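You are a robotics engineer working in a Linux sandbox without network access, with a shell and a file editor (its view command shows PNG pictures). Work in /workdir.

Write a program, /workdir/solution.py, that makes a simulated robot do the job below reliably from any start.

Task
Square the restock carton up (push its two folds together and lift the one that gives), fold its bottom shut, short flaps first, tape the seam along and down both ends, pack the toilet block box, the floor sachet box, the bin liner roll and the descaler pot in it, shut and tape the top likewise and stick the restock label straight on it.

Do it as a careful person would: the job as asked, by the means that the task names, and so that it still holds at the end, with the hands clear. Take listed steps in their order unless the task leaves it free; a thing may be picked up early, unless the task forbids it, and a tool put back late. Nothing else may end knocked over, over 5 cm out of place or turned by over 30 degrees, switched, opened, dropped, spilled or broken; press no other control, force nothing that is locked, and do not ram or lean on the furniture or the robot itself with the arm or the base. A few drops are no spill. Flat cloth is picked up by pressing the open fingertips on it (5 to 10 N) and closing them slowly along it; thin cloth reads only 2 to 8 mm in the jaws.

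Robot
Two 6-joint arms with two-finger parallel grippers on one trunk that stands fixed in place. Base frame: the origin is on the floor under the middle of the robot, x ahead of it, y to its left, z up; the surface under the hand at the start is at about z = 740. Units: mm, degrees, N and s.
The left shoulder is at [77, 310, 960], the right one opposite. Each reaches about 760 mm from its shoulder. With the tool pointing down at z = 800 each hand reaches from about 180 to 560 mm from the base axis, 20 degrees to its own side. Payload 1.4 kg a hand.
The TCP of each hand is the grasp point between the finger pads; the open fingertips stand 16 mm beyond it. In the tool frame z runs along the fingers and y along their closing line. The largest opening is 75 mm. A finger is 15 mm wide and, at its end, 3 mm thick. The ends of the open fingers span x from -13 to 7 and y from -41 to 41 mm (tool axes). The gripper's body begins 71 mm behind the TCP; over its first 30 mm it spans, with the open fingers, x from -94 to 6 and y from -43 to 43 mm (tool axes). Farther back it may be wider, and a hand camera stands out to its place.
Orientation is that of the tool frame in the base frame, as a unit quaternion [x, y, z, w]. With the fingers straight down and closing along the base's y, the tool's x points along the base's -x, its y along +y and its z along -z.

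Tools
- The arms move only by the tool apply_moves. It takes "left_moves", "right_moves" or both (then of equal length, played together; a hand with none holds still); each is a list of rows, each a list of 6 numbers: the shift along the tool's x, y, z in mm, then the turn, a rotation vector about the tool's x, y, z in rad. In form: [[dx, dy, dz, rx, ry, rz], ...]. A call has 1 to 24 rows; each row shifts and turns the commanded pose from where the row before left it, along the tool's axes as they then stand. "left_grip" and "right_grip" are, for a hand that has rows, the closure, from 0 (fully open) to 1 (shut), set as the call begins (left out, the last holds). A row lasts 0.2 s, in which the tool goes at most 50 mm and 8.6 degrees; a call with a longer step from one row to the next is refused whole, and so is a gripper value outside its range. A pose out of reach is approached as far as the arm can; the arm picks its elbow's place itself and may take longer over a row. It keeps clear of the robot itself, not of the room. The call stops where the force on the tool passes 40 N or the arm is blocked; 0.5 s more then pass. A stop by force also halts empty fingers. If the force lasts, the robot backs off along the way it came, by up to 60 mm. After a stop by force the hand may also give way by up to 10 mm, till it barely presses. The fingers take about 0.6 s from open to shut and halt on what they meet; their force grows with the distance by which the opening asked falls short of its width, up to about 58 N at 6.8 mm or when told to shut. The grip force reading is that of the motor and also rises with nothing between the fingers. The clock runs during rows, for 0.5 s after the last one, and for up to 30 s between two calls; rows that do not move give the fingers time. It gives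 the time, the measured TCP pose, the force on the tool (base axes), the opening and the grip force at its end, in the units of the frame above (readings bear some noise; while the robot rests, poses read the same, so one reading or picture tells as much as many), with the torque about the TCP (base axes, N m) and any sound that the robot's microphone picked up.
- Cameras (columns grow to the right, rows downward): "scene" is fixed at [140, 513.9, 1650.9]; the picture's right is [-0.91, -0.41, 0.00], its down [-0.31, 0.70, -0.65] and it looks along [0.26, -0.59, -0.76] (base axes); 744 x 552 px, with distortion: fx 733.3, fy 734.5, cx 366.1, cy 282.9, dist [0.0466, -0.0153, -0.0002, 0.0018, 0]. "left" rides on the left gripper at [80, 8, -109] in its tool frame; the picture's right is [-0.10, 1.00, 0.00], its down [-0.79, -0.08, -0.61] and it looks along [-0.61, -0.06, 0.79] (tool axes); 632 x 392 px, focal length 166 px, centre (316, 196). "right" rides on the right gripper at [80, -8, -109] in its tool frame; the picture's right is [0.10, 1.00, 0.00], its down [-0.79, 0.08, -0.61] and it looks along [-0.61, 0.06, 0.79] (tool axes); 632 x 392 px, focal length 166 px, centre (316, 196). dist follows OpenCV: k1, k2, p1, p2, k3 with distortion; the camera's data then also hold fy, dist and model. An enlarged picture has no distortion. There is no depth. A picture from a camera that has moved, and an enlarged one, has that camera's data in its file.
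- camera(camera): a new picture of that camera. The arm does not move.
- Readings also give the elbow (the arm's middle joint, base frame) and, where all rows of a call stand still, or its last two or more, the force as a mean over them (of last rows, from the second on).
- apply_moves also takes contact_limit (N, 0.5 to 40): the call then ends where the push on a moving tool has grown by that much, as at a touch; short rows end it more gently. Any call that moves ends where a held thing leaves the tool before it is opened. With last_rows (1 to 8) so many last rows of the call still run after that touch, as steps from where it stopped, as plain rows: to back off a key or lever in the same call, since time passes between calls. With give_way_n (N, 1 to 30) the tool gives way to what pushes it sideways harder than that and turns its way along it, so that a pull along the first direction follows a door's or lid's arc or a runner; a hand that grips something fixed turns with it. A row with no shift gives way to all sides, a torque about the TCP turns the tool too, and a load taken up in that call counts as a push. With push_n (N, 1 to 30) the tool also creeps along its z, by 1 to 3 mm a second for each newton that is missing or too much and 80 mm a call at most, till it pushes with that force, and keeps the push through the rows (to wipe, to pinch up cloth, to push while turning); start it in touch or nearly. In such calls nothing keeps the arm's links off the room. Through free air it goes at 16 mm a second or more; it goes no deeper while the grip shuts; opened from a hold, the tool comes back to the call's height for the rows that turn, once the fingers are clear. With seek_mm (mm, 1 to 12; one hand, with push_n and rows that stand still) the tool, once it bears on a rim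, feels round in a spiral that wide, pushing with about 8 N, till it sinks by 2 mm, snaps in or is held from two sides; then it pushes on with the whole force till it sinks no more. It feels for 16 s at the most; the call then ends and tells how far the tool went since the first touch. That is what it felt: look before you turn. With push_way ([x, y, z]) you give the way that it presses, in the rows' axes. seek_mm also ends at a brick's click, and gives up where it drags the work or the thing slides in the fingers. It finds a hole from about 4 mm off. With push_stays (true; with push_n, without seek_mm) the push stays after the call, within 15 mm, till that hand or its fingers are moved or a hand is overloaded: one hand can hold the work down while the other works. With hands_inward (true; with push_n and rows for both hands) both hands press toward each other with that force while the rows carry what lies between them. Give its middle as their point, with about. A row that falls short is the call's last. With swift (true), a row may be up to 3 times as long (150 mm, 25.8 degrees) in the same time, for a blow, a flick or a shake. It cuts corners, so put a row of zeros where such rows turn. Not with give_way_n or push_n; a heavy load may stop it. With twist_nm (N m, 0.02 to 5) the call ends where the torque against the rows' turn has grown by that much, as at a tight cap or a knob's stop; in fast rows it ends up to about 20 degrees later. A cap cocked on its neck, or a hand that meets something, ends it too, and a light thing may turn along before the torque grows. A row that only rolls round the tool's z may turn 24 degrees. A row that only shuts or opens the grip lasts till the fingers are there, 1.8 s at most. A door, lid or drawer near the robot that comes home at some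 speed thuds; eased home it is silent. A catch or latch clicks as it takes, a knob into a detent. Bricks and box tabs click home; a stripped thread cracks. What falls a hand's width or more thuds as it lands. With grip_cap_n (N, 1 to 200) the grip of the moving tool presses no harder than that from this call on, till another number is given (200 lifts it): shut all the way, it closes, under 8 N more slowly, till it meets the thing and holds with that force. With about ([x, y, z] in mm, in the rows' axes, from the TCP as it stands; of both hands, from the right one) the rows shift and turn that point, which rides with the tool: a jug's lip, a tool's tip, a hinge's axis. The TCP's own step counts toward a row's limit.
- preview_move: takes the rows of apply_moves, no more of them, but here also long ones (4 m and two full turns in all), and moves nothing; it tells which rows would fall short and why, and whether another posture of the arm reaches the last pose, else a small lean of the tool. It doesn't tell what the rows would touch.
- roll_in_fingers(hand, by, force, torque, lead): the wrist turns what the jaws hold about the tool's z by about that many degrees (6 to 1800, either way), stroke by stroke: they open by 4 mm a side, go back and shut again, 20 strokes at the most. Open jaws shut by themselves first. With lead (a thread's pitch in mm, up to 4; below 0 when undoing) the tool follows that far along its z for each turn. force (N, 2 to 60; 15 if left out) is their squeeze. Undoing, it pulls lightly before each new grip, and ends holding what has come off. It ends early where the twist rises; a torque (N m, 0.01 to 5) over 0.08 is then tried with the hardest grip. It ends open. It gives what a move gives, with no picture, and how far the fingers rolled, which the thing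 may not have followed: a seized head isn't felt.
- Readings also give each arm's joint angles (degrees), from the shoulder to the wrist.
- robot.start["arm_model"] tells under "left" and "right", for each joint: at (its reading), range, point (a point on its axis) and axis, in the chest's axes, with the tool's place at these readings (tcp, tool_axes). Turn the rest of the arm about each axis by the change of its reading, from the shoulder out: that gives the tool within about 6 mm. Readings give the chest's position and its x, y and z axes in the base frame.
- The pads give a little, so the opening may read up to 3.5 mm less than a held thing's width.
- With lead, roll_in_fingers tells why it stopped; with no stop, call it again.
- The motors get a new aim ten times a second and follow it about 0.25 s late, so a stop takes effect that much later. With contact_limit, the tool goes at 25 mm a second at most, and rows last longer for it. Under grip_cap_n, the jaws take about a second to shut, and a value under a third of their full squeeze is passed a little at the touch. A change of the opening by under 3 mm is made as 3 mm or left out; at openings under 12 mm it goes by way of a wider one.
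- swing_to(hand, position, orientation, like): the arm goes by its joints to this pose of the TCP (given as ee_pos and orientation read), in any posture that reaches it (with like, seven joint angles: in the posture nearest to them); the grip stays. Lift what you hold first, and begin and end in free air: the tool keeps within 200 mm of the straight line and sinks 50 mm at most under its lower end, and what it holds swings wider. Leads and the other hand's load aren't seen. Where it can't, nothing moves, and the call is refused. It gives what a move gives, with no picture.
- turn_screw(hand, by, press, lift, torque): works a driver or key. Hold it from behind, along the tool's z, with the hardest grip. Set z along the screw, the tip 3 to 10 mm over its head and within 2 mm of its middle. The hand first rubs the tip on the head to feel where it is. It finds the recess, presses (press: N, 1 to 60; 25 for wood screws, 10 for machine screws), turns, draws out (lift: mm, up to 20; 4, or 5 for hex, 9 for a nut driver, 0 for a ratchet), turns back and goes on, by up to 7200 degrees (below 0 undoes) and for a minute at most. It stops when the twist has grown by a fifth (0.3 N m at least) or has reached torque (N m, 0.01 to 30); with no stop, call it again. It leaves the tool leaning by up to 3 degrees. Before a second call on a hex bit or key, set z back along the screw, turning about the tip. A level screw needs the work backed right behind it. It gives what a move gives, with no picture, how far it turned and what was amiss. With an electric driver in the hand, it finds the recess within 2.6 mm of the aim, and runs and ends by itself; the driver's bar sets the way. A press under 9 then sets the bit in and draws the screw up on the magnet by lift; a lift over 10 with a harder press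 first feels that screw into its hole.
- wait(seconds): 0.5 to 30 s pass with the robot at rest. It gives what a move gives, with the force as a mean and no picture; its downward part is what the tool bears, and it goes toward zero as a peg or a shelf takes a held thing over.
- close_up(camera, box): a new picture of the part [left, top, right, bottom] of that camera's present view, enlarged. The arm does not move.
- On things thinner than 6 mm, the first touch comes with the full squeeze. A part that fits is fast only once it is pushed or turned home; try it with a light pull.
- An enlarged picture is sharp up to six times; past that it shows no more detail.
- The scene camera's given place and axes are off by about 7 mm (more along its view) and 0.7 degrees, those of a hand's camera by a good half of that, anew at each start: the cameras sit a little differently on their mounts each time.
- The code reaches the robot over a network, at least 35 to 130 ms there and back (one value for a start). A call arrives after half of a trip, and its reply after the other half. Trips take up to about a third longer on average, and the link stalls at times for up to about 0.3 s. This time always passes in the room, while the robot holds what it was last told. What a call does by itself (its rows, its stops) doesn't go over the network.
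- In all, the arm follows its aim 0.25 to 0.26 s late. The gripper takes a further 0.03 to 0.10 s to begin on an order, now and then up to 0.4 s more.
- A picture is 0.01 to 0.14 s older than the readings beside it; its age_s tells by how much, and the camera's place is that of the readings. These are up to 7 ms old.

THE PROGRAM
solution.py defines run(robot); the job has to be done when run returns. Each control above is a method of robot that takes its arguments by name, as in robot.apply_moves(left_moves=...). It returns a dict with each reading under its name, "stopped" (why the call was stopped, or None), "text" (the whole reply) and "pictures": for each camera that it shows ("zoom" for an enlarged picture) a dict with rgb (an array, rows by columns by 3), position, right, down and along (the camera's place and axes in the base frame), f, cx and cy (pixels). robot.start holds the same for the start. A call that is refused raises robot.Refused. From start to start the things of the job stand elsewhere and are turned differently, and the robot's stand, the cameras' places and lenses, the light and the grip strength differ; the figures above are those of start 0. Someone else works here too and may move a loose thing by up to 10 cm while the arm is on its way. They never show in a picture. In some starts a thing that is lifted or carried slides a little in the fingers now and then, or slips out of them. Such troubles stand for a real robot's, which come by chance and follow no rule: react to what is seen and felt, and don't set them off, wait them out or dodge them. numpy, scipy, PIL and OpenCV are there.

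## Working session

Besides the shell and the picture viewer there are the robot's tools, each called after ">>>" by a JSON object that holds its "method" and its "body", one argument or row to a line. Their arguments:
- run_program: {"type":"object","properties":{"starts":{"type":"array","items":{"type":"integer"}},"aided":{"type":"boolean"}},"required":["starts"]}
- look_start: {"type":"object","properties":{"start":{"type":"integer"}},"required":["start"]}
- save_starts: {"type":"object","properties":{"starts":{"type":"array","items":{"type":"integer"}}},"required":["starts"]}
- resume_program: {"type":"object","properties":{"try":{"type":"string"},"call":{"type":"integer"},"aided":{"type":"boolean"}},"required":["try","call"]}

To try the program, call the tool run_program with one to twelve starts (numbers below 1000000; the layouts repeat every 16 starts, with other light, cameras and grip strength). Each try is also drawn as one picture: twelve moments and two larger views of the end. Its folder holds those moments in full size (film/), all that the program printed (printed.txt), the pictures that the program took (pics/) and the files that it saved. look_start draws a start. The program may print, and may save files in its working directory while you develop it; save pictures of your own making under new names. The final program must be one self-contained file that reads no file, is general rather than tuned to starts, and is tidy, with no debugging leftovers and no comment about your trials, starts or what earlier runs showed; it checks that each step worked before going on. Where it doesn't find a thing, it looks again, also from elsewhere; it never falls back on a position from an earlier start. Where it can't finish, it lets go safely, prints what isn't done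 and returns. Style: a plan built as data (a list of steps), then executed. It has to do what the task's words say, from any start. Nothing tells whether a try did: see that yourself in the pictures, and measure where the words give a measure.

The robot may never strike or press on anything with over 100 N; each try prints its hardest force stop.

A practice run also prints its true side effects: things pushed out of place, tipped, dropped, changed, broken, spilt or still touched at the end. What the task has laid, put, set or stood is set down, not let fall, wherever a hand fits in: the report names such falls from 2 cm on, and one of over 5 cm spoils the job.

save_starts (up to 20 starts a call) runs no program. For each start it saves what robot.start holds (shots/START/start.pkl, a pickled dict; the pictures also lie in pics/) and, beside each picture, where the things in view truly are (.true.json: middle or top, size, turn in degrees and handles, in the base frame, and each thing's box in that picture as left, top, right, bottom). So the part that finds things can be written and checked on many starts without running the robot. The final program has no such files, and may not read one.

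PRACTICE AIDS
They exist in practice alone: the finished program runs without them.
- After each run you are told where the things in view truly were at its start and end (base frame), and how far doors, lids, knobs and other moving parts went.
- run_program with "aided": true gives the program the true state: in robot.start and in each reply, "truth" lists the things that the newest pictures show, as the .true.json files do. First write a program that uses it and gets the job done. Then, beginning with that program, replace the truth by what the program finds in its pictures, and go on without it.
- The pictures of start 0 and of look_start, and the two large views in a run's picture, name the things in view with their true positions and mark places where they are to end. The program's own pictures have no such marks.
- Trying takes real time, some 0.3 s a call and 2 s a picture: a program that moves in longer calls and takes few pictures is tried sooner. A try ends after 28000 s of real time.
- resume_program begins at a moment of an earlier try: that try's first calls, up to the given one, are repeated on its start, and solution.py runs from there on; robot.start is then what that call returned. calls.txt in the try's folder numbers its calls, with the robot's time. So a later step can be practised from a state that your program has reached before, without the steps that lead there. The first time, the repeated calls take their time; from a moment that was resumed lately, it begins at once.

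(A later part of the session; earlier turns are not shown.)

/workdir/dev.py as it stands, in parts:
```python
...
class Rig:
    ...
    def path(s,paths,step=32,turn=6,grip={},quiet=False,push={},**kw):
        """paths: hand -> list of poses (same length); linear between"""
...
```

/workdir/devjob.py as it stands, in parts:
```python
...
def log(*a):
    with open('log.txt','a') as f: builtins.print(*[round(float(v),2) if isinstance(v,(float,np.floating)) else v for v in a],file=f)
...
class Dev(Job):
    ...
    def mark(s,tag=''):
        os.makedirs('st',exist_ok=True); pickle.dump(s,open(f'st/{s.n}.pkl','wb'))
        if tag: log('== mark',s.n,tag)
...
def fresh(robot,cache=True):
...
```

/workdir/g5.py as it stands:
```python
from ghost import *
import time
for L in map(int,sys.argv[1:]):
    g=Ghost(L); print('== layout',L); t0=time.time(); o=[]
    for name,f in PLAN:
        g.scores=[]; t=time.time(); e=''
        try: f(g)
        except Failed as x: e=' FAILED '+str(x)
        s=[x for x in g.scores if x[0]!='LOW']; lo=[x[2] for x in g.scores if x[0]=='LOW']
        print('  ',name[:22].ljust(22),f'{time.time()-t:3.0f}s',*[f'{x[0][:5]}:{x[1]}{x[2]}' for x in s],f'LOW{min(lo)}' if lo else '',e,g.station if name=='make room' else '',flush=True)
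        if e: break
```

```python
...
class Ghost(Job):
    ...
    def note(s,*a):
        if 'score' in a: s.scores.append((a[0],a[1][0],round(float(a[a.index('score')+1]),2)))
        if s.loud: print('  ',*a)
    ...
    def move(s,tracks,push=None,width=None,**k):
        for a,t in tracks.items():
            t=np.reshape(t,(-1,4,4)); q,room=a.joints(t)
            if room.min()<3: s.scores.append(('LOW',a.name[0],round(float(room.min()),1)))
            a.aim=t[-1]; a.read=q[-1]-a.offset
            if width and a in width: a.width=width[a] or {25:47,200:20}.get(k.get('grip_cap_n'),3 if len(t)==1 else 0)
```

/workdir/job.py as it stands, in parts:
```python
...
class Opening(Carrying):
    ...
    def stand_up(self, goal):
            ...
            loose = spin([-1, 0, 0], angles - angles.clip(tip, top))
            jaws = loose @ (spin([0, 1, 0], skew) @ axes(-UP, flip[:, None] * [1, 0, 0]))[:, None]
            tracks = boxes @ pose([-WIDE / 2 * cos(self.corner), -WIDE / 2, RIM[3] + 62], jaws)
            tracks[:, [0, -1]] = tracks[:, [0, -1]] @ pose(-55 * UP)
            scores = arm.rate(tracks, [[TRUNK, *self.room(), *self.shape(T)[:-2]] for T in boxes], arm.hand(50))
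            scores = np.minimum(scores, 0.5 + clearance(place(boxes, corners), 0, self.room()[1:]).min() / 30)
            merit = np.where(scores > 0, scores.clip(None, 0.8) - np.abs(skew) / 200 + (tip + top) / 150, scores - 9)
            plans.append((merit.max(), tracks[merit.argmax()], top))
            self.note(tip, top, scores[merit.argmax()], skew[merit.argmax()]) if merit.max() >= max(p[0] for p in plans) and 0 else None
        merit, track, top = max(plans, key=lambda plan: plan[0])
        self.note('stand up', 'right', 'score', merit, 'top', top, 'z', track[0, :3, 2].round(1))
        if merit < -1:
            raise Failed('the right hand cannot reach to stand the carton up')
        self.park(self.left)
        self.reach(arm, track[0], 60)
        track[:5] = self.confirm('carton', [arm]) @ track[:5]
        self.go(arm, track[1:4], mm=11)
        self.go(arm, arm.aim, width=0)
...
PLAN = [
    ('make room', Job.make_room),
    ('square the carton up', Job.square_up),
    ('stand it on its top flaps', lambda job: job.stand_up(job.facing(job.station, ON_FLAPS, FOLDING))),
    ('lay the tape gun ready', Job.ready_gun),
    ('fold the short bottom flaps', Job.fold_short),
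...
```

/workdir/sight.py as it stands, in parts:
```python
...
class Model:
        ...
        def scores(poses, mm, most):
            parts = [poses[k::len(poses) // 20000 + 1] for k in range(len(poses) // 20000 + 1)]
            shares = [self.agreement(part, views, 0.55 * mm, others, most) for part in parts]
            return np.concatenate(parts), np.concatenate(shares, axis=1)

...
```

```bash
cd /workdir && cat sight.py; cat last.sh pic.py
```

```text
from core import *
from functools import cached_property
# ---------------------------------------------------------------- pictures and self-calibration

ARM_DOUBT = np.r_[[3.0] * 6, [4] * 3, 3, 2.5, 5, [0.006] * 3]   # joint zeros, fingertips, camera mount
VIEW_DOUBT = np.r_[[0.4] * 3, [0.0025] * 3]                     # play in the joints
PICTURE = np.array([632.0, 392.0])
LABEL_HEIGHT = TABLE + 75
MIDWAY = np.array([0.0, 15, 116, 49, 90, 0])                    # a posture in the middle of an arm's space
SURVEY = np.array([(-5, 15, 75, 70, 122, -100), (-25, -5, 82, 74, 115, -100), (-23, -5, 70, 70, 55, -30),
                   (-6, -30, 93, 56, 67, -61), (-15, -40, 138, 42, 43, -77), (-7, -44, 158, -10, 74, -60),
                   (52, -21, 159, 20, 131, -96), (28, 8, 128, 16, 110, -106), (24, 24, 91, 58, 97, -99),
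                   (21, 20, 49, 72, 87, 43), (17, -12, 107, 15, 74, 94), (6, 1, 152, 7, 26, 106)], float)


class View:
    """A picture from a hand's camera. It follows the arm's calibration."""

    def __init__(self, picture, arm, arms):
        self.arm, self.read, self.rgb, self.f = arm, arm.read, picture['rgb'], picture['f']
        self.middle = np.array([picture['cx'], picture['cy']]) - 0.5
        given = pose(np.array(picture['position']), axes(picture['along'], picture['right']))
        self.mount = np.linalg.inv(arm.tool(arm.read, true=False)) @ given
        self.open = self.past(arms)

    @property
    def T(self):
        return self.arm.tool(self.read + self.arm.offset) @ self.arm.lens @ self.mount

    def past(self, arms):
        """Mask of the pixels that no part of the robot covers."""
        height, width = self.rgb.shape[:2]
        rays = unit(self.rays(np.dstack(np.meshgrid(np.arange(2, width, 4), np.arange(2, height, 4)))))
        covered = np.zeros(rays.shape[:2], bool)
        for arm in arms:
            centres, radii = arm.spheres(arm.q, arm.hand())
            centres, radii = place(np.linalg.inv(self.T), centres), radii + (4 if arm is self.arm else 20)
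            far = np.linalg.norm(centres, axis=1)
            ahead = far > radii + 25
            covered |= (rays @ centres[ahead].T > np.sqrt(far[ahead] ** 2 - radii[ahead] ** 2)).any(-1)
        covered = ndimage.binary_dilation(covered, iterations=2)
        return cv2.resize(np.uint8(~covered), (width, height), interpolation=cv2.INTER_NEAREST)

    def rays(self, pixels):
        return np.concatenate([(pixels - self.middle) / self.f, np.ones_like(pixels[..., :1])], -1)

    def pixels(self, points, frame=np.eye(4)):
        """Where points, given in one frame or in each of many, show in the picture."""
        lens = np.array([[self.f, 0, self.middle[0]], [0, self.f, self.middle[1]], [0, 0, 1]])
        P = np.float32(lens @ np.linalg.inv(self.T)[:3] @ frame)
        rays = np.float32(points) @ np.swapaxes(P[..., :3], -1, -2) + P[..., None, :, 3]
        return (rays[..., :2] / rays[..., 2:].clip(1e-3)).clip(-999, 9999)

    @cached_property
    def colours(self):
        """For each pixel, the number of the likeliest colour."""
        tint = tints(cv2.GaussianBlur(self.rgb, (3, 3), 0.7)) - np.float32(self.arm.tint)
        odd = [(((tint - c[:3]) / c[3:]) ** 2).sum(-1) for c in np.float32(list(COLOURS.values()))]
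        return np.uint8(np.argmin(odd + [np.full_like(odd[0], 14)], axis=0))

    @cached_property
    def edges(self):
        """For each pixel, the cosine and sine of twice the angle across an edge, scaled by how marked that is."""
        logs = cv2.GaussianBlur(np.log(self.rgb + np.float32(12)), (0, 0), 0.6)
        x, y = (cv2.Sobel(logs, -1, *way, scale=0.125) for way in ((1, 0), (0, 1)))
        strength = (x * x + y * y).sum(-1, keepdims=True)
        around = cv2.GaussianBlur(strength, (0, 0), 1.5)[..., None]
        return np.dstack([(x * x - y * y).sum(-1), (2 * x * y).sum(-1)]) / (0.4 * strength + around + 0.0015)

    def grain(self, blur):
        return cv2.GaussianBlur(self.edges, (0, 0), blur + 0.3) * np.hypot(1, blur / 1.2)

    def drape(self, surface, *layers):
        """Layers of this picture as they lie on a grid of points."""
        where = self.pixels(surface)
        return [cv2.remap(layer, where, None, cv2.INTER_LINEAR) for layer in layers]


def surfaces():
    """Grids of points near which print can be expected: just over the table, and on a slope behind it."""
    x, y = np.mgrid[860:200:-1.2, 480:-560:-1.2]
    yield np.dstack([x, y, 0 * x + TABLE + 35])
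    rise, turn = np.mgrid[380:0:-1.2, 40:-110:-0.1]
    yield level(turn) * (690 + 0.48 * rise[..., None]) + UP * (TABLE + 0.88 * rise[..., None])


def features(view, surface):
    """Pixels, rough places and descriptors of the marks that a view shows when draped over a surface."""
    grey, known = view.drape(surface, cv2.cvtColor(view.rgb, cv2.COLOR_RGB2GRAY), view.open)
    keys, looks = cv2.SIFT_create(1200, contrastThreshold=0.02).detectAndCompute(grey, cv2.erode(known, np.ones((9, 9))))
    if len(keys) < 8:
        return np.zeros((0, 2)), np.zeros((0, 3)), np.zeros((0, 128))
    cells = np.array([key.pt[::-1] for key in keys]).T
    places = np.stack([ndimage.map_coordinates(surface[..., k], cells, order=1) for k in range(3)], -1)
    return view.pixels(places), places, np.sqrt(looks / looks.sum(1, keepdims=True))


def matches(one, other):
    """Pairs of features that look alike and agree, plane by plane, with a homography."""
    if not len(one[0]) or not len(other[0]):
        return
    alike = one[2] @ other[2].T * (spatial.distance.cdist(one[1], other[1]) < 160)
    second, first = -np.sort(-alike, axis=1)[:, 1::-1].T
    b = alike.argmax(1)
    a = np.flatnonzero((1 - first < 0.52 * (1 - second)) & (alike.argmax(0)[b] == np.arange(len(b))))
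    while len(a) >= 7:
        agree = cv2.findHomography(one[0][a], other[0][b[a]], cv2.RANSAC, 2.0)[1].ravel() > 0
        if agree.sum() < 7:
            break
        yield from zip(a[agree], b[a[agree]])
        a = a[~agree]


def sightings(views):
    """For each sighting of a mark that three views or more show: view, mark and pixel; and the marks' rough places."""
    found, pairs = [], []
    for surface in surfaces():
        batch = [features(view, surface) for view in views]
        firsts = sum(len(f[0]) for f in found) + np.cumsum([0] + [len(f[0]) for f in batch])
        pairs += [(firsts[i] + a, firsts[k] + b) for i in range(len(views)) for k in range(i)
                  for a, b in matches(batch[i], batch[k])]
        found += batch
    if len(pairs) < 300:
        raise Failed('too few marks are in view to calibrate the arms')
    pixels, places = (np.concatenate([f[k] for f in found]) for k in (0, 1))
    seen_in = np.concatenate([np.full(len(f[0]), k % len(views)) for k, f in enumerate(found)])
    links = sparse.coo_matrix((np.ones(len(pairs)), np.transpose(pairs)), (len(pixels),) * 2)
    marks = sparse.csgraph.connected_components(links, directed=False)[1]
    kept = np.bincount(marks)[marks] >= 3
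    _, first, marks = np.unique(marks[kept], return_index=True, return_inverse=True)
    return seen_in[kept], marks, pixels[kept], places[kept][first]


def calibrate(arms, views):
    """Find each arm's joint zeros, shoulder place and camera mount, so that all views agree on where the
    marks in them lie (bundle adjustment). Returns the median miss in pixels."""
    seen_in, marks, pixels, places = sightings(views)
    owner = np.array([arms.index(view.arm) for view in views])
    reads, mounts, middles, focals = (np.array([getattr(view, name) for view in views])
                                      for name in ('read', 'mount', 'middle', 'f'))

    def base(arm, errors):
        return errors[..., 6:9] + (arm.tool(MIDWAY, False) - arm.tool(MIDWAY + errors[..., :6], False))[..., :3, 3]

    def cameras(own):
        errors = own[:, :15] * ARM_DOUBT
        tools = np.array([shifted(arm.tool(reads + errors[:, :6], False), base(arm, errors)) for arm in arms])
        T = tools[owner, np.arange(len(views))] @ motion(errors[:, 9:]) @ mounts @ motion(own[:, 15:] * VIEW_DOUBT)
        return np.linalg.inv(T)[seen_in]

    def misses(T, moved):
        local = (T[:, :3, :3] @ (places + 500 * moved)[marks, :, None])[..., 0] + T[:, :3, 3]
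        return middles[seen_in] + focals[seen_in, None] * local[:, :2] / local[:, 2:].clip(30) - pixels

    of_view = np.c_[15 * owner[:, None] + np.arange(15), 30 + np.arange(6 * len(views)).reshape(-1, 6)]
    of_mark = 30 + 6 * len(views) + np.arange(places.size).reshape(-1, 3)
    columns = np.repeat(np.c_[of_view[seen_in], of_mark[marks]], 2, axis=0)
    x = np.zeros(of_mark.max() + 1)
    for scale in np.r_[np.geomspace(40, 0.7, 10), [0.7] * 6]:
        own, moved = x[of_view], x[of_mark]
        T = cameras(own)
        miss = misses(T, moved)
        nudged = [misses(cameras(own + e), moved) for e in 1e-4 * np.eye(21)] + [misses(T, moved + e) for e in 1e-4 * np.eye(3)]
        weight = 1 / np.sqrt(scale ** 2 + (miss ** 2).sum(1, keepdims=True))
        slopes = np.stack([(n - miss) * weight / 1e-4 for n in nudged], -1)
        J = sparse.csr_matrix((slopes.ravel(), columns.ravel(), np.arange(len(columns) + 1) * 24), (len(columns), len(x)))
        order = np.arange(len(x))[::-1]
        normal = (J.T @ J + sparse.identity(len(x))).tocsc()[order][:, order]
        x -= sparse.linalg.spsolve(normal, (J.T @ (miss * weight).ravel() + x * (np.arange(len(x)) < of_mark.min()))[order], permc_spec='NATURAL')[order]
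    heights = (places + 500 * x[of_mark])[:, 2]
    trials = LABEL_HEIGHT + np.arange(-22, 22, 0.25)
    label = trials[np.exp(-(heights[:, None] - trials) ** 2 / 3).sum(0).argmax()]
    for arm, errors in zip(arms, x[:30].reshape(2, 15) * ARM_DOUBT):
        arm.offset, arm.base, arm.lens = errors[:6], base(arm, errors) + UP * (LABEL_HEIGHT - label), motion(errors[9:])
    return np.median(np.linalg.norm(miss, axis=1))


# ---------------------------------------------------------------- finding things

COLOURS = {  # log of red/green, blue/green and brightness, less the table's; then their spreads
    'table': (0, 0, 0, 0.02, 0.05, 0.3), 'card': (0.06, -0.01, -0.3, 0.03, 0.06, 0.45),
    'white': (-0.15, 0.29, 0.3, 0.07, 0.12, 0.3), 'dark': (-0.13, 0.26, -0.9, 0.1, 0.15, 0.35),
    'blue': (-0.45, 0.9, -0.3, 0.25, 0.3, 0.5), 'green': (-0.7, -0.1, -0.3, 0.25, 0.2, 0.5),
    'yellow': (0.06, -1.2, -0.3, 0.07, 0.4, 0.4), 'red': (0.87, 0.15, -0.5, 0.2, 0.15, 0.4),
    'orange': (0.26, -0.42, -0.35, 0.07, 0.15, 0.4)}


def tints(rgb):
    return np.log(rgb + np.float32(6)) @ np.float32([[1, 0, 1 / 3], [-1, -1, 1 / 3], [0, 1, 1 / 3]])


def table_tint(views):
    """The table's colour as one camera renders it."""
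    x, y = np.mgrid[300:660:8.0, -500:300:8.0]
    layers = [view.drape(np.dstack([x, y, 0 * x + TABLE]), view.rgb, view.open) for view in views]
    seen = tints(np.concatenate([rgb[known > 0] for rgb, known in layers]))
    seen = seen[(np.abs(seen - np.median(seen, 0)) < (0.1, 0.08, 0.5)).all(1)]
    return np.median(seen[seen[:, 0] - seen[:, 2] / 8 < np.percentile(seen[:, 0] - seen[:, 2] / 8, 60)], 0)


def rectangle(x0, x1, y0, y1, z):
    return np.array([(x0, y0, z), (x1, y0, z), (x1, y1, z), (x0, y1, z), (x0, y0, z)], float)


def circle(x, y, radius, z):
    return np.array([x, y, z]) + radius * level(np.arange(0, 361, 20))


def filled(outline):
    """Points spread over the inside of a closed outline."""
    rim = dotted(outline, np.linalg.norm(np.diff(outline, axis=0), axis=1).sum() / 14)[0]
    middle = outline[1:].mean(0)
    return middle + np.r_[0.88 * (rim - middle), 0.5 * (rim[::2] - middle)]


def dotted(line, apart):
    """Points along a line of straight pieces, and its direction at each."""
    counts = np.maximum(np.linalg.norm(np.diff(line, axis=0), axis=1) / apart, 1).round().astype(int)
    points = [np.linspace(a, b, 2 * n + 1)[1::2] for a, b, n in zip(line, line[1:], counts)]
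    return np.concatenate(points), np.repeat(unit(np.diff(line, axis=0)), counts, axis=0)


def hidden(eye, points, blocks):
    """Which points lie behind a block, seen from the eye."""
    behind = np.zeros(len(points), bool)
    for centre, R, half in blocks:
        start, way = (eye - centre) @ R, (points - eye) @ R + 1e-9
        walls = np.array([(side * (half - 0.6) - start) / way for side in (-1, 1)])
        enter, leave = walls.min(0).max(1), walls.max(0).min(1)
        behind |= (enter < leave) & (enter < 1) & (leave > 0)
    return behind


class Model:
    """What a thing looks like, in its own frame: lines that show as edges, coloured points, and blocks that hide."""

    def __init__(self, lines, paint, blocks=()):
        self.radius = np.linalg.norm(np.concatenate(lines)[:, :2], axis=1).max()
        self.edges, self.ways = map(np.concatenate, zip(*[dotted(line, self.radius / 9) for line in lines]))
        self.spots = np.concatenate([points for _, points in paint])
        self.colours = np.concatenate([[list(COLOURS).index(colour)] * len(points) for colour, points in paint])
        self.blocks = blocks

    def agreement(self, poses, views, blur, others, most):
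        """For each pose, the shares of the colours and of the edges that the views bear out."""
        middle, sums = poses[len(poses) // 2], np.zeros((2, 2, len(poses)))
        random = np.random.default_rng(0)
        for view in views:
            eye = view.T[:3, 3]
            far = np.linalg.norm(eye - middle[:3, 3])
            for kind, points in enumerate((self.spots, self.edges)):
                covered = hidden(place(np.linalg.inv(middle), eye), points, self.blocks) | hidden(eye, place(middle, points), others)
                picks = random.permutation(np.flatnonzero(~covered))[:most]
                if not len(picks):
                    continue
                where = view.pixels(points[picks], poses)
                known = cv2.remap(view.open, where, None, cv2.INTER_NEAREST)
                if kind:
                    x, y = np.moveaxis(view.pixels(points[picks] + self.ways[picks], poses) - where, -1, 0)
                    grain = cv2.remap(view.grain(blur * view.f / far), where, None, cv2.INTER_LINEAR)
                    match = ((y * y - x * x) * grain[..., 0] - 2 * x * y * grain[..., 1]) / (x * x + y * y + 1e-3)
                else:
                    match = cv2.remap(view.colours, where, None, cv2.INTER_NEAREST) == self.colours[picks]
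                weight = min(view.f / far, 1.5) * unit(eye - middle[:3, 3])[2]
                sums[kind] += weight * np.array([(match * known).sum(1), 0.8 * known.sum(1) + 0.2 * len(picks) / len(views)]) / len(picks)
        return 0.8 * sums[:, 0] / sums[:, 1].clip(1e-6)

    def fit(self, views, guess, reach, swing, others=()):
        """The pose within `reach` mm and `swing` degrees of the guess that best fits the views, and its shares."""
        def around(T, mm, steps, turns):
            x, y, turn = grid(*[np.arange(-n, n + 1) * mm for n in (*steps, turns)])
            return pose(T[:3, 3] + np.c_[x, y, 0 * x], spin(UP, np.degrees(turn / self.radius)) @ T[:3, :3])

        def scores(poses, mm, most):
            parts = [poses[k::len(poses) // 20000 + 1] for k in range(len(poses) // 20000 + 1)]
            shares = [self.agreement(part, views, 0.55 * mm, others, most) for part in parts]
            return np.concatenate(parts), np.concatenate(shares, axis=1)

        first = np.clip(self.radius / 5, 8, 16)
        steps = np.ceil(np.broadcast_to(reach, 2) / first)
        poses, shares = scores(around(guess, first, steps, np.ceil(np.radians(swing) * self.radius / first)), first, 24)
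        total, found = shares.sum(0), []
        for _ in range(3):
            T = poses[total.argmax()]
            total[np.abs(place(poses, self.edges[::9]) - place(T, self.edges[::9])).max((1, 2)) < 2.5 * first] = -1
            for mm in np.geomspace(first / 2, 0.4, 5):
                near, shares = scores(around(T, mm, (2, 2), 2 if swing else 0), mm, 300)
                T, best = near[shares.sum(0).argmax()], shares[:, shares.sum(0).argmax()]
            found.append((T, best))
        return max(found, key=lambda pair: pair[1].sum())


class Sight(Rig):
    """The robot with its hand cameras."""

    def snap(self, arm, box=(0, 0, *PICTURE)):
        reply = self.take(self.robot.close_up(camera=arm.name, box=[int(side) for side in box]))
        return View(reply['pictures']['zoom'], arm, self.arms)

    def survey(self):
        """Picture the table from many postures, high over it, and calibrate the arms by these views."""
        views = []
        for q in SURVEY:
            tracks = {arm: arm.tool(np.linspace(arm.joints(arm.aim)[0], q, 13)[1:]) for arm in self.arms}
            self.move(tracks, width=dict.fromkeys(self.arms, 0), mm=45, deg=8)
            self.take(self.robot.wait(seconds=0.5))
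            views += [self.snap(arm) for arm in self.arms]
        if calibrate(self.arms, views) > 0.8:
            raise Failed('the pictures do not agree on where the arms are')
        for arm in self.arms:
            own = [view for view in views if view.arm is arm]
            arm.aim, arm.tint = arm.tool(arm.joints(arm.sent, true=False)[0] + arm.offset - arm.lead), table_tint(own)
            arm.eye, arm.focal = arm.lens @ own[0].mount, own[0].f
        return views

    def glance(self, points, margin=25, arms=None):
        """Enlarged views of some points, from each hand camera that has most of them in sight as it stands."""
        views = []
        for arm in arms or self.arms:
            local = place(np.linalg.inv(arm.now @ arm.eye), points)
            pixels = PICTURE / 2 + arm.focal * local[:, :2] / local[:, 2:].clip(1)
            inside = (np.abs(pixels / PICTURE - 0.5) < 0.5).all(1)
            far = np.median(local[:, 2])
            if inside.mean() > 0.45 and far < 650:
                low, high = pixels[inside].min(0), pixels[inside].max(0)
                size = PICTURE * np.clip(((high - low + 2 * margin * arm.focal / far) / PICTURE).max(), 0.2, 1)
                corner = np.clip((low + high - size) / 2, 0, PICTURE - size)
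                views.append(self.snap(arm, np.r_[corner, corner + size]))
        return views

    def lookout(self, arm, point, far, obstacles, avoid=()):
        """A pose from which the arm's camera has a steep and clear view of a point, unlike those to avoid."""
        aside, k = grid([-0.4, 0, 0.4], np.arange(len(STANCES)))
        rays = (STANCES[k] @ unit(np.c_[0 * aside - 0.15, aside, 0 * aside + 1])[..., None])[..., 0]
        steep = (rays[:, 2] < -0.6) & (rays[:, 2] > -0.95)
        for ray in avoid:
            steep &= rays @ ray < 0.9
        poses = pose(point - far * rays[steep], STANCES[k[steep]], arm.eye[:3, 3])
        other = self.other(arm).body(berth=55)
        scores = arm.rate(poses[:, None], [[TRUNK, other, *obstacles]], arm.hand()).clip(None, 1.2)
        sight = point - np.linspace(0.25, 0.9, 5)[:, None] * far * rays[steep][:, None]
        scores = np.where(scores > 0.4, scores + clearance(sight, 0, [other]).clip(None, 60) / 60, -9)
        scores -= np.linalg.norm((arm.joints(poses)[0] - arm.q) * SWEEP, axis=1) / 500
        return poses[scores.argmax()], rays[steep][scores.argmax()], scores.max()
#!/bin/bash
# last.sh START [fromline] : log of the newest run of that start
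d=$(ls -d /workdir/runs/*_start$1 | tail -1); echo $d; tail -n +${2:-1} $d/log.txt | grep -v "^  see [1-9] " | sed 's/\[ */[/g; s/\. /  /g; s/\.\]/]/g; s/  */ /g' | cut -c1-${W:-230}; tail -5 $d/printed.txt
"""pic.py START first last [cols scale]: montage of the watch pictures of the newest run"""
import sys,glob,os
from vis import *
d=sorted(glob.glob(f'/workdir/runs/*_start{sys.argv[1]}'))[-1]
a=sys.argv[2:]; fs=[f for f in sorted(glob.glob(d+'/w/*.png')) if int(a[0])<=int(os.path.basename(f)[:4])<=int(a[1])]
ims=[]
for f in fs:
    i=np.array(Image.open(f).convert('RGB')); cv2.putText(i,os.path.basename(f)[:-4].lstrip('0'),(5,35),0,1.2,(0,255,255),2); ims.append(i)
mont(ims,int(a[2]) if len(a)>2 else 4,'v/a.png',float(a[3]) if len(a)>3 else .5)
```

```bash
cd /workdir && sed -n 350,385p job.py && python3 - <<'E'
s=open('ghost.py').read()
s=s.replace("""        if 'score' in a: s.scores.append((a[0],a[1][0],round(float(a[a.index('score')+1]),2)))""","""        keys=[x if isinstance(x,str) else None for x in a]
        if 'score' in keys: s.scores.append((a[0],a[1][0],round(float(a[keys.index('score')+1]),2)))""")
s=s.replace("""            if width and a in width: a.width=width[a] or {25:47,200:20}.get(k.get('grip_cap_n'),3 if len(t)==1 else 0)""","""            if width and a in width: a.width=width[a] or {25:47,200:20}.get(k.get('grip_cap_n'),3 if len(t)==1 else 0)""")
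open('ghost.py','w').write(s)
s=open('job.py').read()
s=s.replace("""            self.note(tip, top, scores[merit.argmax()], skew[merit.argmax()]) if merit.max() >= max(p[0] for p in plans) and 0 else None\n""","")
open('job.py','w').write(s)
E
(timeout 550 python3 g5.py 0 > g_a.txt 2>&1 &) ; timeout 550 python3 g5.py 1 > g_b.txt 2>&1; sleep 5; cat g_a.txt g_b.txt
```

```text
        self.roller(path[-1])

    def tape(self):
        """Roll one strip up the near end wall, along the seam and down the far end wall, and cut it there."""
        left, right, box, rest = self.left, self.right, self.box, self.at['tape gun']
        self.fetch('tape gun', right, TAPING_GRIP)
        right.point = place(np.linalg.inv(TAPING_GRIP), NONE)
        self.reach(right, gun_pose(box, -160, -60, 80) @ TAPING_GRIP)
        self.roll([(-134, -60, 80, 0, 0), (-133, -60, 80, 5, 0), (-133, -12, 80, 5, -0.7)], 15)
        self.roll([(-133, -4, 82, 1.5, -0.7), (-130, 6, 84, 1, -0.5), (-122, 11, 87, 0.7, 0), (-114, 11, 90, 0.5, 0.5)], 15)
        self.roll([(-114, 11, 90, 0, 7), (10, 11, 95, 0.5, 7)], 12)
        ahead = [(10, 10, 95), (60, 10, 110), (112, 10, 128), (144, 0, 145), (134, -20, 155), (134, -62, 155), (140, -60, 115)]
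        bodies = [right.body(gun_pose(box, *row) @ TAPING_GRIP, berth=70) for row in ahead]
        x, k = grid([20, 60, 95], np.flatnonzero(STANCES[:, 2, 2] < -0.5))
        spots = pose(place(box, np.c_[x, 0 * x - 55, 0 * x + TOP + 2]), STANCES[k], TIP)
        hold = self.best(left, spots[:, None], [self.shape() + bodies], left.hand(0, 30), 'hold the carton', -x / 200)[0]
        self.go(left, left.aim, push=NONE)
        self.go(left, shifted(left.aim, 25 * UP + 10 * box[:3, 0]), mm=10)
        self.reach(left, shifted(hold, 25 * UP), 0)
        self.go(left, hold, mm=8)
        self.go(left, hold, push=-8 * UP)
        self.watch('half')
        self.roll([(114, 11, 128, 0.5, 7), (114, 11, 130, 0.5, 1)], 8)
        self.roll([(128, 11, 136, 0, 0.5), (143, 2, 145, 0, 0), (143, -18, 155, 0, 0)], 12, 3)
        self.roll([(136, -18, 155, 0, 0), (134, -18, 155, -4.5, 0), (134, -64, 155, -4.5, 0.5)], 15, 3)
        for lean in (130, 122, 114):
            self.roll([(max(136, 122 + 12 * cos(lean) + 28.6 * sin(lean)), -62, lean, -4.5, 0)], 15)
            if 'snap' in self.heard:
                break
        self.roll([(140, -60, lean, 0, 0), (160, -50, 125, 0, 0), (165, 35, 115, 0, 0)], 5)
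        self.go(left, left.aim, push=NONE)
        self.go(left, shifted(left.aim, 40 * UP), mm=10)
        self.watch('taped')
        self.park(left)
        self.set_down('tape gun', right, TAPING_GRIP, [shifted(rest @ TAPING_GRIP, 65 * UP), rest @ TAPING_GRIP], 38)
        self.look('carton', 40, 15)
== layout 0
   make room                0s carry:t0.81 carry:b0.02 LOW-0.2  [ 440. -130.]
   square the carton up     3s squar:b1.02   FAILED no free way for the right arm 
== layout 1
   make room                0s carry:t0.7   [ 470. -130.]
   square the carton up     0s squar:b0.99   
   stand it on its top fl   0s stand:r1.51   
   lay the tape gun ready   0s carry:t0.9   
   fold the short bottom    1s fold :l1.01 fold :r1.38   
   fold the near bottom f   1s hold :r0.99 bend :l0.56 fold :r1.86 LOW2.0  
   fold the far bottom fl   0s bend :l0.28 hold :l1.2   
   tape the bottom          1s hold :l1.11   
   lay the carton on its    0s turn :l1.34 turn :r1.24   
   stand it on its bottom   0s stand:r1.57   
   pack the goods          15s pack:t0.63 carry:b0.65 pack:b0.65 carry:f0.65 pack:f0.64 pack:d0.23 LOW1.9  
   fold the short top fla   1s fold :l0.83 fold :r0.99   
   fold the near top flap   1s hold :r1.6 bend :l0.15 fold :r1.91   
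   fold the far top flap    0s bend :l0.28 hold :l1.2   
   tape the top             1s hold :l1.11   
   put the tape gun back    0s carry:t1.0   
   turn the carton for th   0s   
   stick the label on       0s label:r0.87 rub t:l1.78 rub t:l1.64   
```

```bash
cd /workdir && cat > solution.py <<'E'
import sys; sys.path.insert(0,'/workdir')
from devjob import *
@guard
def run(robot):
    j=fresh(robot); j.mark('stock')
    for k,(name,f) in enumerate(PLAN):
        log('#####',k,name,'t',j.t); f(j); j.mark(name)
E
(timeout 550 python3 g5.py 2 3 4 5 6 7 8 > g_a.txt 2>&1 &) ; timeout 550 python3 g5.py 9 10 11 12 13 14 15 > g_b.txt 2>&1; sleep 15; cat g_a.txt g_b.txt | cut -c1-150
```

```text
== layout 2
   make room                0s carry:f0.94   [ 410. -130.]
   square the carton up     0s squar:b1.33   
   stand it on its top fl   0s stand:r1.57   
   lay the tape gun ready   0s carry:t0.98   
   fold the short bottom    1s fold :l0.94 fold :r0.89   
   fold the near bottom f   1s hold :r1.39 bend :l0.51 fold :r1.86   
   fold the far bottom fl   0s bend :l0.28 hold :l0.97   
   tape the bottom          1s hold :l1.55   
   lay the carton on its    1s turn :l0.98 turn :r1.13   
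   stand it on its bottom   0s stand:r1.63   
   pack the goods           5s pack:f0.88 pack:d0.69 pack:t0.55 pack:b0.37   
   fold the short top fla   1s fold :l0.78 fold :r1.0   
   fold the near top flap   1s hold :r1.6 bend :l0.15 fold :r1.52   
   fold the far top flap    0s bend :l0.13 hold :l0.71   
   tape the top             1s hold :l1.55   
   put the tape gun back    0s carry:t1.0   
   turn the carton for th   1s move :l1.11 move :r0.84   
   stick the label on       1s label:l0.86 rub t:r1.48 rub t:r2.08   
== layout 3
   make room                0s   [ 420. -130.]
   square the carton up     0s squar:b1.09   
   stand it on its top fl   1s stand:r1.51   
   lay the tape gun ready   0s carry:t1.0   
   fold the short bottom    1s fold :l0.94 fold :r0.88   
   fold the near bottom f   1s hold :r1.35 bend :l0.56 fold :r1.86   
   fold the far bottom fl   0s bend :l0.28 hold :l0.99   
   tape the bottom          1s hold :l1.54   
   lay the carton on its    1s turn :l1.2 turn :r1.15   
   stand it on its bottom   0s stand:r1.63   
   pack the goods           5s pack:f0.81 pack:d0.69 pack:t0.68 carry:b0.65 pack:b0.65   
   fold the short top fla   1s fold :l0.79 fold :r1.0   
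   fold the near top flap   1s hold :r1.6 bend :l0.15 fold :r2.03   
   fold the far top flap    0s bend :l0.28 hold :l1.2   
   tape the top             1s hold :l1.55   
   put the tape gun back    0s carry:t1.0   
   turn the carton for th   1s move :l1.13 move :r0.86   
   stick the label on       3s label:l0.87 rub t:r2.08   FAILED no free way for the left arm 
== layout 4
   make room                0s   [ 440. -130.]
   square the carton up     0s squar:b0.96   
   stand it on its top fl   0s stand:r1.57   
   lay the tape gun ready   0s carry:t0.96   
   fold the short bottom    1s fold :l0.99 fold :r1.43   
   fold the near bottom f   1s hold :r1.23 bend :l0.56 fold :r1.86   
   fold the far bottom fl   0s bend :l0.28 hold :l1.18   
   tape the bottom          1s hold :l1.11   
   lay the carton on its    1s turn :l1.44 turn :r1.19   
   stand it on its bottom   0s stand:r1.57   
   pack the goods           6s pack:d0.7 pack:f0.32 carry:t0.81 pack:t0.68 carry:b0.65 pack:b0.65   
   fold the short top fla   1s fold :l0.8 fold :r0.99   
   fold the near top flap   1s hold :r1.6 bend :l0.15 fold :r2.03   
   fold the far top flap    0s bend :l0.28 hold :l1.2   
   tape the top             1s hold :l1.15   
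   put the tape gun back    0s carry:t1.0   
   turn the carton for th   1s move :l1.04 move :r0.9   
   stick the label on       3s label:l0.86 rub t:r1.99   FAILED no free way for the left arm 
== layout 5
   make room                0s carry:t0.04 carry:b-1.0   FAILED there is no place to put the bin liner roll [ 440. -130.]
== layout 6
   make room                0s carry:t-1.0   FAILED there is no place to put the toilet block box [ 470. -130.]
== layout 7
   make room                1s carry:d0.7   [ 440. -130.]
   square the carton up     0s squar:b1.33   
   stand it on its top fl   0s stand:r1.51   
   lay the tape gun ready   0s carry:t0.98   
   fold the short bottom    1s fold :l0.99 fold :r1.43   
   fold the near bottom f   1s hold :r1.23 bend :l0.56 fold :r1.86   
   fold the far bottom fl   0s bend :l0.28 hold :l1.18   
   tape the bottom          1s hold :l1.11   
   lay the carton on its    1s turn :l1.44 turn :r1.19   
   stand it on its bottom   0s stand:r1.57   
   pack the goods           7s pack:f0.96 pack:d0.7 carry:t0.81 pack:t0.68 carry:b0.65 pack:b0.65   
   fold the short top fla   1s fold :l0.8 fold :r0.99   
   fold the near top flap   1s hold :r1.6 bend :l0.15 fold :r2.03   
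   fold the far top flap    0s bend :l0.28 hold :l1.2   
   tape the top             1s hold :l1.15   
   put the tape gun back    0s carry:t1.0   
   turn the carton for th   1s move :l1.04 move :r0.9   
   stick the label on       3s label:l0.86 rub t:r1.99   FAILED no free way for the left arm 
== layout 8
   make room                0s carry:t-1.0   FAILED there is no place to put the toilet block box [ 460. -130.]
== layout 9
   make room                2s carry:t0.81 carry:f0.65 carry:d0.16   [ 470. -140.]
   square the carton up     0s squar:b1.21   
   stand it on its top fl   0s stand:r1.51   
   lay the tape gun ready   0s carry:t0.84   
   fold the short bottom    1s fold :l1.03 fold :r1.34   
   fold the near bottom f   1s hold :r1.03 bend :l0.56 fold :r1.86 LOW2.8  
   fold the far bottom fl   0s bend :l0.28 hold :l1.08   
   tape the bottom          0s hold :l1.03   
   lay the carton on its    1s turn :l1.32 turn :r1.28   
   stand it on its bottom   0s stand:r1.57   
   pack the goods           8s pack:t0.68 pack:f0.65 pack:b0.43 pack:d0.16   
   fold the short top fla   1s fold :l0.96 fold :r0.99   
   fold the near top flap   1s hold :r1.6 bend :l0.15 fold :r1.95   
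   fold the far top flap    0s bend :l0.28 hold :l1.2   
   tape the top             1s hold :l1.02   
   put the tape gun back    0s carry:t1.0   
   turn the carton for th   1s move :l1.25 move :r0.69   
   stick the label on       1s label:r0.86 rub t:l1.3 rub t:l1.6   
== layout 10
   make room                1s carry:t0.63 carry:f0.93 move :l1.63 move :r1.69   [ 420. -160.]
   square the carton up     0s squar:b1.22   
   stand it on its top fl   0s stand:r1.57   
   lay the tape gun ready   0s carry:t0.94   
   fold the short bottom    1s fold :l1.03 fold :r1.33   
   fold the near bottom f   1s hold :r1.41 bend :l0.56 fold :r1.86   
   fold the far bottom fl   0s bend :l0.28 hold :l1.2   
   tape the bottom          1s hold :l0.93   
   lay the carton on its    1s turn :l1.44 turn :r1.29   
   stand it on its bottom   0s stand:r1.63   
   pack the goods           7s pack:f0.93 pack:b0.65 pack:t0.63 pack:d0.59   
   fold the short top fla   1s fold :l0.96 fold :r0.91   
   fold the near top flap   1s hold :r1.6 bend :l0.15 fold :r1.51   
   fold the far top flap    0s bend :l0.28 hold :l0.71   
   tape the top             1s hold :l1.15   
   put the tape gun back    0s carry:t1.0   
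   turn the carton for th   1s move :l1.16 move :r0.73   
   stick the label on       3s label:r0.79 rub t:l0.03 LOW0.0  FAILED no free way for the right arm 
== layout 11
   make room                0s carry:t-1.0   FAILED there is no place to put the toilet block box [ 460. -130.]
== layout 12
   make room                0s carry:t-1.0   FAILED there is no place to put the toilet block box [ 420. -140.]
== layout 13
   make room                0s carry:t0.04 carry:b0.65   [ 440. -130.]
   square the carton up     0s squar:b1.33   
   stand it on its top fl   0s stand:r1.51   
   lay the tape gun ready   0s carry:t0.97   
   fold the short bottom    1s fold :l0.99 fold :r1.43   
   fold the near bottom f   1s hold :r1.23 bend :l0.56 fold :r1.86   
   fold the far bottom fl   0s bend :l0.28 hold :l1.18   
   tape the bottom          1s hold :l1.11   
   lay the carton on its    1s turn :l1.44 turn :r1.19   
   stand it on its bottom   0s stand:r1.57   
   pack the goods           6s pack:d0.7 pack:b0.65 pack:f0.36 carry:t0.81 pack:t0.68   
   fold the short top fla   1s fold :l0.8 fold :r0.99   
   fold the near top flap   1s hold :r1.6 bend :l0.15 fold :r2.03   
   fold the far top flap    0s bend :l0.28 hold :l1.2   
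   tape the top             1s hold :l1.15   
   put the tape gun back    0s carry:t1.0   
   turn the carton for th   0s   
   stick the label on       1s label:r0.64 rub t:l1.92 rub t:l1.65   
== layout 14
   make room                0s carry:t0.11   [ 430. -130.]
   square the carton up     0s squar:b0.9 LOW2.4  
   stand it on its top fl   0s stand:r1.57   
   lay the tape gun ready   0s   
   fold the short bottom    1s fold :l0.95 fold :r1.43   
   fold the near bottom f   1s hold :r1.29 bend :l0.56 fold :r1.86   
   fold the far bottom fl   0s bend :l0.28 hold :l1.08   
   tape the bottom          1s hold :l1.09   
   lay the carton on its    1s turn :l1.26 turn :r1.17   
   stand it on its bottom   0s stand:r1.63   
   pack the goods           7s pack:f0.96 pack:d0.74 carry:t0.81 pack:t0.68 carry:b0.65 pack:b0.65   
   fold the short top fla   1s fold :l0.79 fold :r1.0   
   fold the near top flap   1s hold :r1.6 bend :l0.15 fold :r2.03   
   fold the far top flap    0s bend :l0.28 hold :l1.2   
   tape the top             1s hold :l1.38   
   put the tape gun back    0s   
   turn the carton for th   1s move :l1.16 move :r0.8   
   stick the label on       3s label:l0.86 rub t:r1.89   FAILED no free way for the left arm 
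== layout 15
   make room                2s carry:t0.04 carry:f0.88 carry:d0.7   [ 440. -130.]
   square the carton up     0s squar:b1.34   
   stand it on its top fl   1s stand:r1.45   
   lay the tape gun ready   0s carry:t0.95   
   fold the short bottom    1s fold :l0.99 fold :r1.43   
   fold the near bottom f   1s hold :r1.23 bend :l0.56 fold :r1.86   
   fold the far bottom fl   0s bend :l0.28 hold :l1.18   
   tape the bottom          1s hold :l1.11   
   lay the carton on its    1s turn :l1.44 turn :r1.19   
   stand it on its bottom   0s stand:r1.57   
   pack the goods           6s pack:f0.96 pack:d0.7 pack:b0.65 carry:t0.81 pack:t0.68   
   fold the short top fla   1s fold :l0.8 fold :r0.99   
   fold the near top flap   1s hold :r1.6 bend :l0.15 fold :r2.03   
   fold the far top flap    0s bend :l0.28 hold :l1.2   
   tape the top             1s hold :l1.15   
   put the tape gun back    0s carry:t1.0   
   turn the carton for th   0s   
   stick the label on       0s label:r0.79 rub t:l1.92 rub t:l1.65   
```

>>> {"method": "run_program", "body": {
  "starts": [1,2],
  "aided": true
}}

```text
start 1: the program ran to its end; ended at 128 s after 71 calls; force stops 1, the hardest at 40 N; side effects: none; picture: runs/055_start1/film.png
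truly, at the start (base frame, mm): restock carton middle [494.0, -76.0, 742.0], turned -60.0 degrees; toilet block box middle [417.0, 139.0, 760.0], turned -17.0 degrees; restock carton inside top [456.0, -98.0, 828.0], turned -60.0 degrees; floor sachet box middle [554.0, 183.0, 758.0], turned 84.0 degrees; bin liner roll middle [458.0, 308.0, 758.0], turned -130.0 degrees; descaler pot middle [576.0, 290.0, 760.0], turned 150.0 degrees; restock label middle [748.0, 93.0, 815.0], turned -67.0 degrees; restock carton left bottom flap middle [399.0, -90.0, 749.0], turned to 0.0 degrees (shut 90.0, open 0.0); restock carton front bottom flap middle [413.0, -123.0, 742.0], turned to 0.0 degrees (shut 90.0, open 0.0); restock carton left wall middle [477.0, -46.0, 749.0], turned to 2.0 degrees (shut 90.0, open 0.0); restock carton back bottom flap middle [497.0, -270.0, 752.0], turned to 0.0 degrees (shut 90.0, open 0.0); restock carton left top flap middle [555.0, -1.0, 749.0], turned to 0.0 degrees (shut 90.0, open 0.0); restock carton back wall middle [578.0, -224.0, 752.0], turned to 178.0 degrees (shut 90.0, open 0.0); restock carton front top flap middle [576.0, -30.0, 742.0], turned to 0.0 degrees (shut 90.0, open 0.0); restock carton back top flap middle [660.0, -177.0, 752.0], turned to 0.0 degrees (shut 90.0, open 0.0)
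truly, at the end (base frame, mm): restock carton middle [492.0, -75.0, 742.0], turned -61.0 degrees; toilet block box middle [396.0, 181.0, 760.0], turned 41.0 degrees; restock carton inside top [453.0, -96.0, 828.0], turned -61.0 degrees; floor sachet box middle [554.0, 183.0, 758.0], turned 84.0 degrees; bin liner roll middle [458.0, 308.0, 758.0], turned -130.0 degrees; descaler pot middle [576.0, 290.0, 760.0], turned 150.0 degrees; restock label middle [748.0, 93.0, 815.0], turned -67.0 degrees; restock carton right wall middle [592.0, -254.0, 745.0], turned to 2.0 degrees (shut 90.0, open 0.0); restock carton right bottom flap middle [514.0, -297.0, 745.0], turned to 0.1 degrees (shut 90.0, open 0.0); restock carton left wall middle [475.0, -44.0, 749.0], turned to 2.0 degrees (shut 90.0, open 0.0); restock carton back wall middle [575.0, -223.0, 752.0], turned to 178.0 degrees (shut 90.0, open 0.0); restock carton right top flap middle [671.0, -210.0, 745.0], turned to 0.0 degrees (shut 90.0, open 0.0); restock carton left top flap middle [554.0, 0.0, 749.0], turned to 0.0 degrees (shut 90.0, open 0.0); restock carton back bottom flap middle [493.0, -269.0, 752.0], turned to 0.0 degrees (shut 90.0, open 0.0); red tape gun middle [587.0, -481.0, 769.0], turned 10.0 degrees; restock carton left bottom flap middle [396.0, -88.0, 749.0], turned to 0.0 degrees (shut 90.0, open 0.0)
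truly, parts that move: restock carton left bottom flap turns from 90 (shut) to 0 (open) degrees: 0 at the start, 0 to 0 on the way, 0 at the end; restock carton front bottom flap turns from 90 (shut) to 0 (open) degrees: 0 at the start, 0 to 0 on the way, 0 at the end; restock carton left wall turns from 90 (shut) to 0 (open) degrees: 2 at the start, 2 to 2 on the way, 2 at the end; restock carton back bottom flap turns from 90 (shut) to 0 (open) degrees: 0 at the start, 0 to 0 on the way, 0 at the end; restock carton left top flap turns from 90 (shut) to 0 (open) degrees: 0 at the start, 0 to 0 on the way, 0 at the end; restock carton back wall turns from 90 (shut) to 0 (open) degrees: 178 at the start, 178 to 178 on the way, 178 at the end; restock carton front top flap turns from 90 (shut) to 0 (open) degrees: 0 at the start, 0 to 0 on the way, 0 at the end; restock carton back top flap turns from 90 (shut) to 0 (open) degrees: 0 at the start, 0 to 0 on the way, 0 at the end

start 2: the program ran to its end; ended at 131 s after 74 calls; force stops 1, the hardest at 40 N; side effects: restock carton back is still touched; picture: runs/055_start2/film.png
truly, at the start (base frame, mm): restock carton middle [373.0, -120.0, 742.0], turned -97.0 degrees; toilet block box middle [296.0, 132.0, 760.0], turned -75.0 degrees; restock carton inside top [329.0, -114.0, 828.0], turned -97.0 degrees; floor sachet box middle [403.0, 83.0, 758.0], turned -142.0 degrees; bin liner roll middle [275.0, 302.0, 758.0], turned -86.0 degrees; descaler pot middle [372.0, 310.0, 760.0], turned 21.0 degrees; restock label middle [579.0, 194.0, 815.0], turned -105.0 degrees; restock carton left bottom flap middle [288.0, -74.0, 749.0], turned to 0.0 degrees (shut 90.0, open 0.0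); restock carton front bottom flap middle [280.0, -108.0, 742.0], turned to 0.0 degrees (shut 90.0, open 0.0); restock carton left wall middle [378.0, -85.0, 749.0], turned to 2.0 degrees (shut 90.0, open 0.0); restock carton back bottom flap middle [258.0, -277.0, 752.0], turned to 0.0 degrees (shut 90.0, open 0.0); label feeder middle [604.0, 187.0, 777.0], turned -105.0 degrees; restock carton left top flap middle [467.0, -97.0, 749.0], turned to 0.0 degrees (shut 90.0, open 0.0); restock carton front top flap middle [466.0, -132.0, 742.0], turned to 0.0 degrees (shut 90.0, open 0.0); restock carton back wall middle [352.0, -288.0, 752.0], turned to 178.0 degrees (shut 90.0, open 0.0); restock carton right bottom flap middle [258.0, -312.0, 745.0], turned to -0.0 degrees (shut 90.0, open 0.0)
truly, at the end (base frame, mm): restock carton middle [371.0, -125.0, 744.0], turned -97.0 degrees; toilet block box middle [296.0, 132.0, 760.0], turned -75.0 degrees; restock carton inside top [327.0, -122.0, 831.0], turned -97.0 degrees; floor sachet box middle [438.0, 224.0, 758.0], turned 100.0 degrees; bin liner roll middle [275.0, 302.0, 758.0], turned -86.0 degrees; descaler pot middle [372.0, 310.0, 760.0], turned 21.0 degrees; restock label middle [579.0, 194.0, 815.0], turned -105.0 degrees; restock carton right wall middle [348.0, -329.0, 743.0], turned to 2.0 degrees (shut 90.0, open 0.0); restock carton left wall middle [376.0, -90.0, 752.0], turned to 2.0 degrees (shut 90.0, open 0.0); restock carton back wall middle [352.0, -294.0, 750.0], turned to 178.0 degrees (shut 90.0, open 0.0); restock carton right top flap middle [437.0, -339.0, 743.0], turned to 0.0 degrees (shut 90.0, open 0.0); restock carton right bottom flap middle [258.0, -318.0, 743.0], turned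 to 0.1 degrees (shut 90.0, open 0.0); restock carton left bottom flap middle [286.0, -80.0, 752.0], turned to 0.0 degrees (shut 90.0, open 0.0); restock carton left top flap middle [465.0, -101.0, 752.0], turned to 0.0 degrees (shut 90.0, open 0.0); restock carton back top flap middle [445.0, -305.0, 750.0], turned to 0.0 degrees (shut 90.0, open 0.0); restock carton back bottom flap middle [259.0, -283.0, 750.0], turned to 0.0 degrees (shut 90.0, open 0.0)
truly, parts that move: restock carton left bottom flap turns from 90 (shut) to 0 (open) degrees: 0 at the start, 0 to 0 on the way, 0 at the end; restock carton front bottom flap turns from 90 (shut) to 0 (open) degrees: 0 at the start, 0 to 0 on the way, 0 at the end; restock carton left wall turns from 90 (shut) to 0 (open) degrees: 2 at the start, 2 to 2 on the way, 2 at the end; restock carton back bottom flap turns from 90 (shut) to 0 (open) degrees: 0 at the start, 0 to 0 on the way, 0 at the end; restock carton left top flap turns from 90 (shut) to 0 (open) degrees: 0 at the start, 0 to 0 on the way, 0 at the end; restock carton front top flap turns from 90 (shut) to 0 (open) degrees: 0 at the start, 0 to 0 on the way, 0 at the end; restock carton back wall turns from 90 (shut) to 0 (open) degrees: 178 at the start, 178 to 178 on the way, 178 at the end; restock carton right bottom flap turns from 90 (shut) to 0 (open) degrees: -0 at the start, -0 to 0.1 on the way, 0.1 at the end
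```

```bash
cd /workdir; ./last.sh 1; ./last.sh 2; python3 pic.py 2 0 100 3 .5
```

```text
/workdir/runs/055_start1
stock 58.2 cpu 35.87
== mark 48 stock
##### 0 make room t 58.2
 station [470 -130] flat [0 0 0 0 0 0] [np.float64(1.3325907389322917), np.float64(0.8056542078653971)]
 carry toilet block box score 0.73 left [395 175] 40
 see 10 toilet block box 1 [416 135 760] -18 [74 44] ERR [-1 -4 0] -0.6
gripped #54 t102 | l [415 136 753] err [-2 1 -2] F[0 0 2] w52 | r [305 -452 988] err [1 -1 0] F[0 1 -3] w0
 [531 -129 725] hd 131 z [82 56 12] bB0 bW178 fB0 fT0 lB0 lT0 lW2 
lowered #60 t110 | l [393 177 753] err [-2 2 -2] F[-0 -0 2] w52 | r [305 -452 989] err [1 -1 1] F[1 0 -1] w0
 [531 -129 725] hd 131 z [82 56 12] bB0 bW178 fB0 fT0 lB0 lT0 lW2 
== mark 62 make room
##### 1 square the carton up t 112.6
 square both score 0.81
 see 11 flat carton 2 [506 -75 742] 120 [70 28] ERR [12 1 0] 0.3
 table [444.2 30.4 745.9] [653.1 -327.1 754.7] 18.35
 >> 71 127.9 ['stopped in row 3 (right hand): the force on the tool passed its limit at 40 N (the readings are from after the stop); the commanded pose is now the measured one']
 87, in run
 try: f(robot)
 ~^^^^^^^
 File "solution.py", line 7, in run
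 log('#####',k,name,'t',j.t); f(j); j.mark(name)
 ~^^^
 File "/workdir/job.py", line 112, in square_up
 self.move({left: tips(0, 0)[left], right: tips(6, rise)[right]}, mm=6)
 ~~~~~~~~~^^^^^^^^^^^^^^^^^^^^^^^^^^^^^^^^^^^^^^^^^^^^^^^^^^^^^^^^^^^^^
 File "/workdir/core.py", line 374, in move
 raise Failed(f"the robot stopped: {reply['stopped'] or 'a pose was out of reach'}")
core.Failed: the robot stopped: stopped in row 3 (right hand): the force on the tool passed its limit at 40 N (the readings are from after the stop); the commanded pose is now the measured one

/workdir/runs/055_start2
stock 58.5 cpu 36.42
== mark 48 stock
##### 0 make room t 58.5
 station [410 -130] flat [0 0 0 0 0 -0] [np.float64(1.3325907389322917), np.float64(2.0833333333333335)]
 carry floor sachet box score 0.96 left [440 220] 100
 see 10 floor sachet box 1 [403 82 758] -141 [78 51] ERR [0 -1 0] 0.6
gripped #54 t102 | l [409 90 753] err [-2 2 -3] F[1 -0 3] w48 | r [302 -452 989] err [-2 -1 1] F[0 -0 -1] w0
 [365 -174 776] hd 85 z [99 -10 5] bW178 fB0 fT0 lB0 lT0 lW2 rB0 rW2 
lowered #61 t114 | l [439 212 754] err [-3 2 -2] F[1 0 2] w48 | r [302 -452 990] err [-2 -1 2] F[-0 -1 -1] w0
 [365 -225 728] hd 88 z [92 -2 39] bB0 bW178 lT0 lW2 rB0 rT0 rW2 
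== mark 63 make room
##### 1 square the carton up t 116.1
 square both score 1.33
 see 11 flat carton 2 [371 -120 742] 85 [72 29] ERR [-2 0 0] 1.6
 table [382.4 1.5 744.6] [343.2 -410.7 746 ] 21.14
 >> 74 131.2 ['stopped in row 3 (left hand): the force on the tool passed its limit at 40 N (the readings are from after the stop); the commanded pose is now the measured one']
 ~^^^
 File "/workdir/job.py", line 114, in square_up
 squeeze(10)
 ~~~~~~~^^^^
 File "/workdir/job.py", line 99, in squeeze
 self.move({arm: arm.aim for arm in self.arms}, {left: -force * along - 2 * UP, right: force * along})
 ~~~~~~~~~^^^^^^^^^^^^^^^^^^^^^^^^^^^^^^^^^^^^^^^^^^^^^^^^^^^^^^^^^^^^^^^^^^^^^^^^^^^^^^^^^^^^^^^^^^^^
 File "/workdir/core.py", line 374, in move
 raise Failed(f"the robot stopped: {reply['stopped'] or 'a pose was out of reach'}")
core.Failed: the robot stopped: stopped in row 3 (left hand): the force on the tool passed its limit at 40 N (the readings are from after the stop); the commanded pose is now the measured one
```

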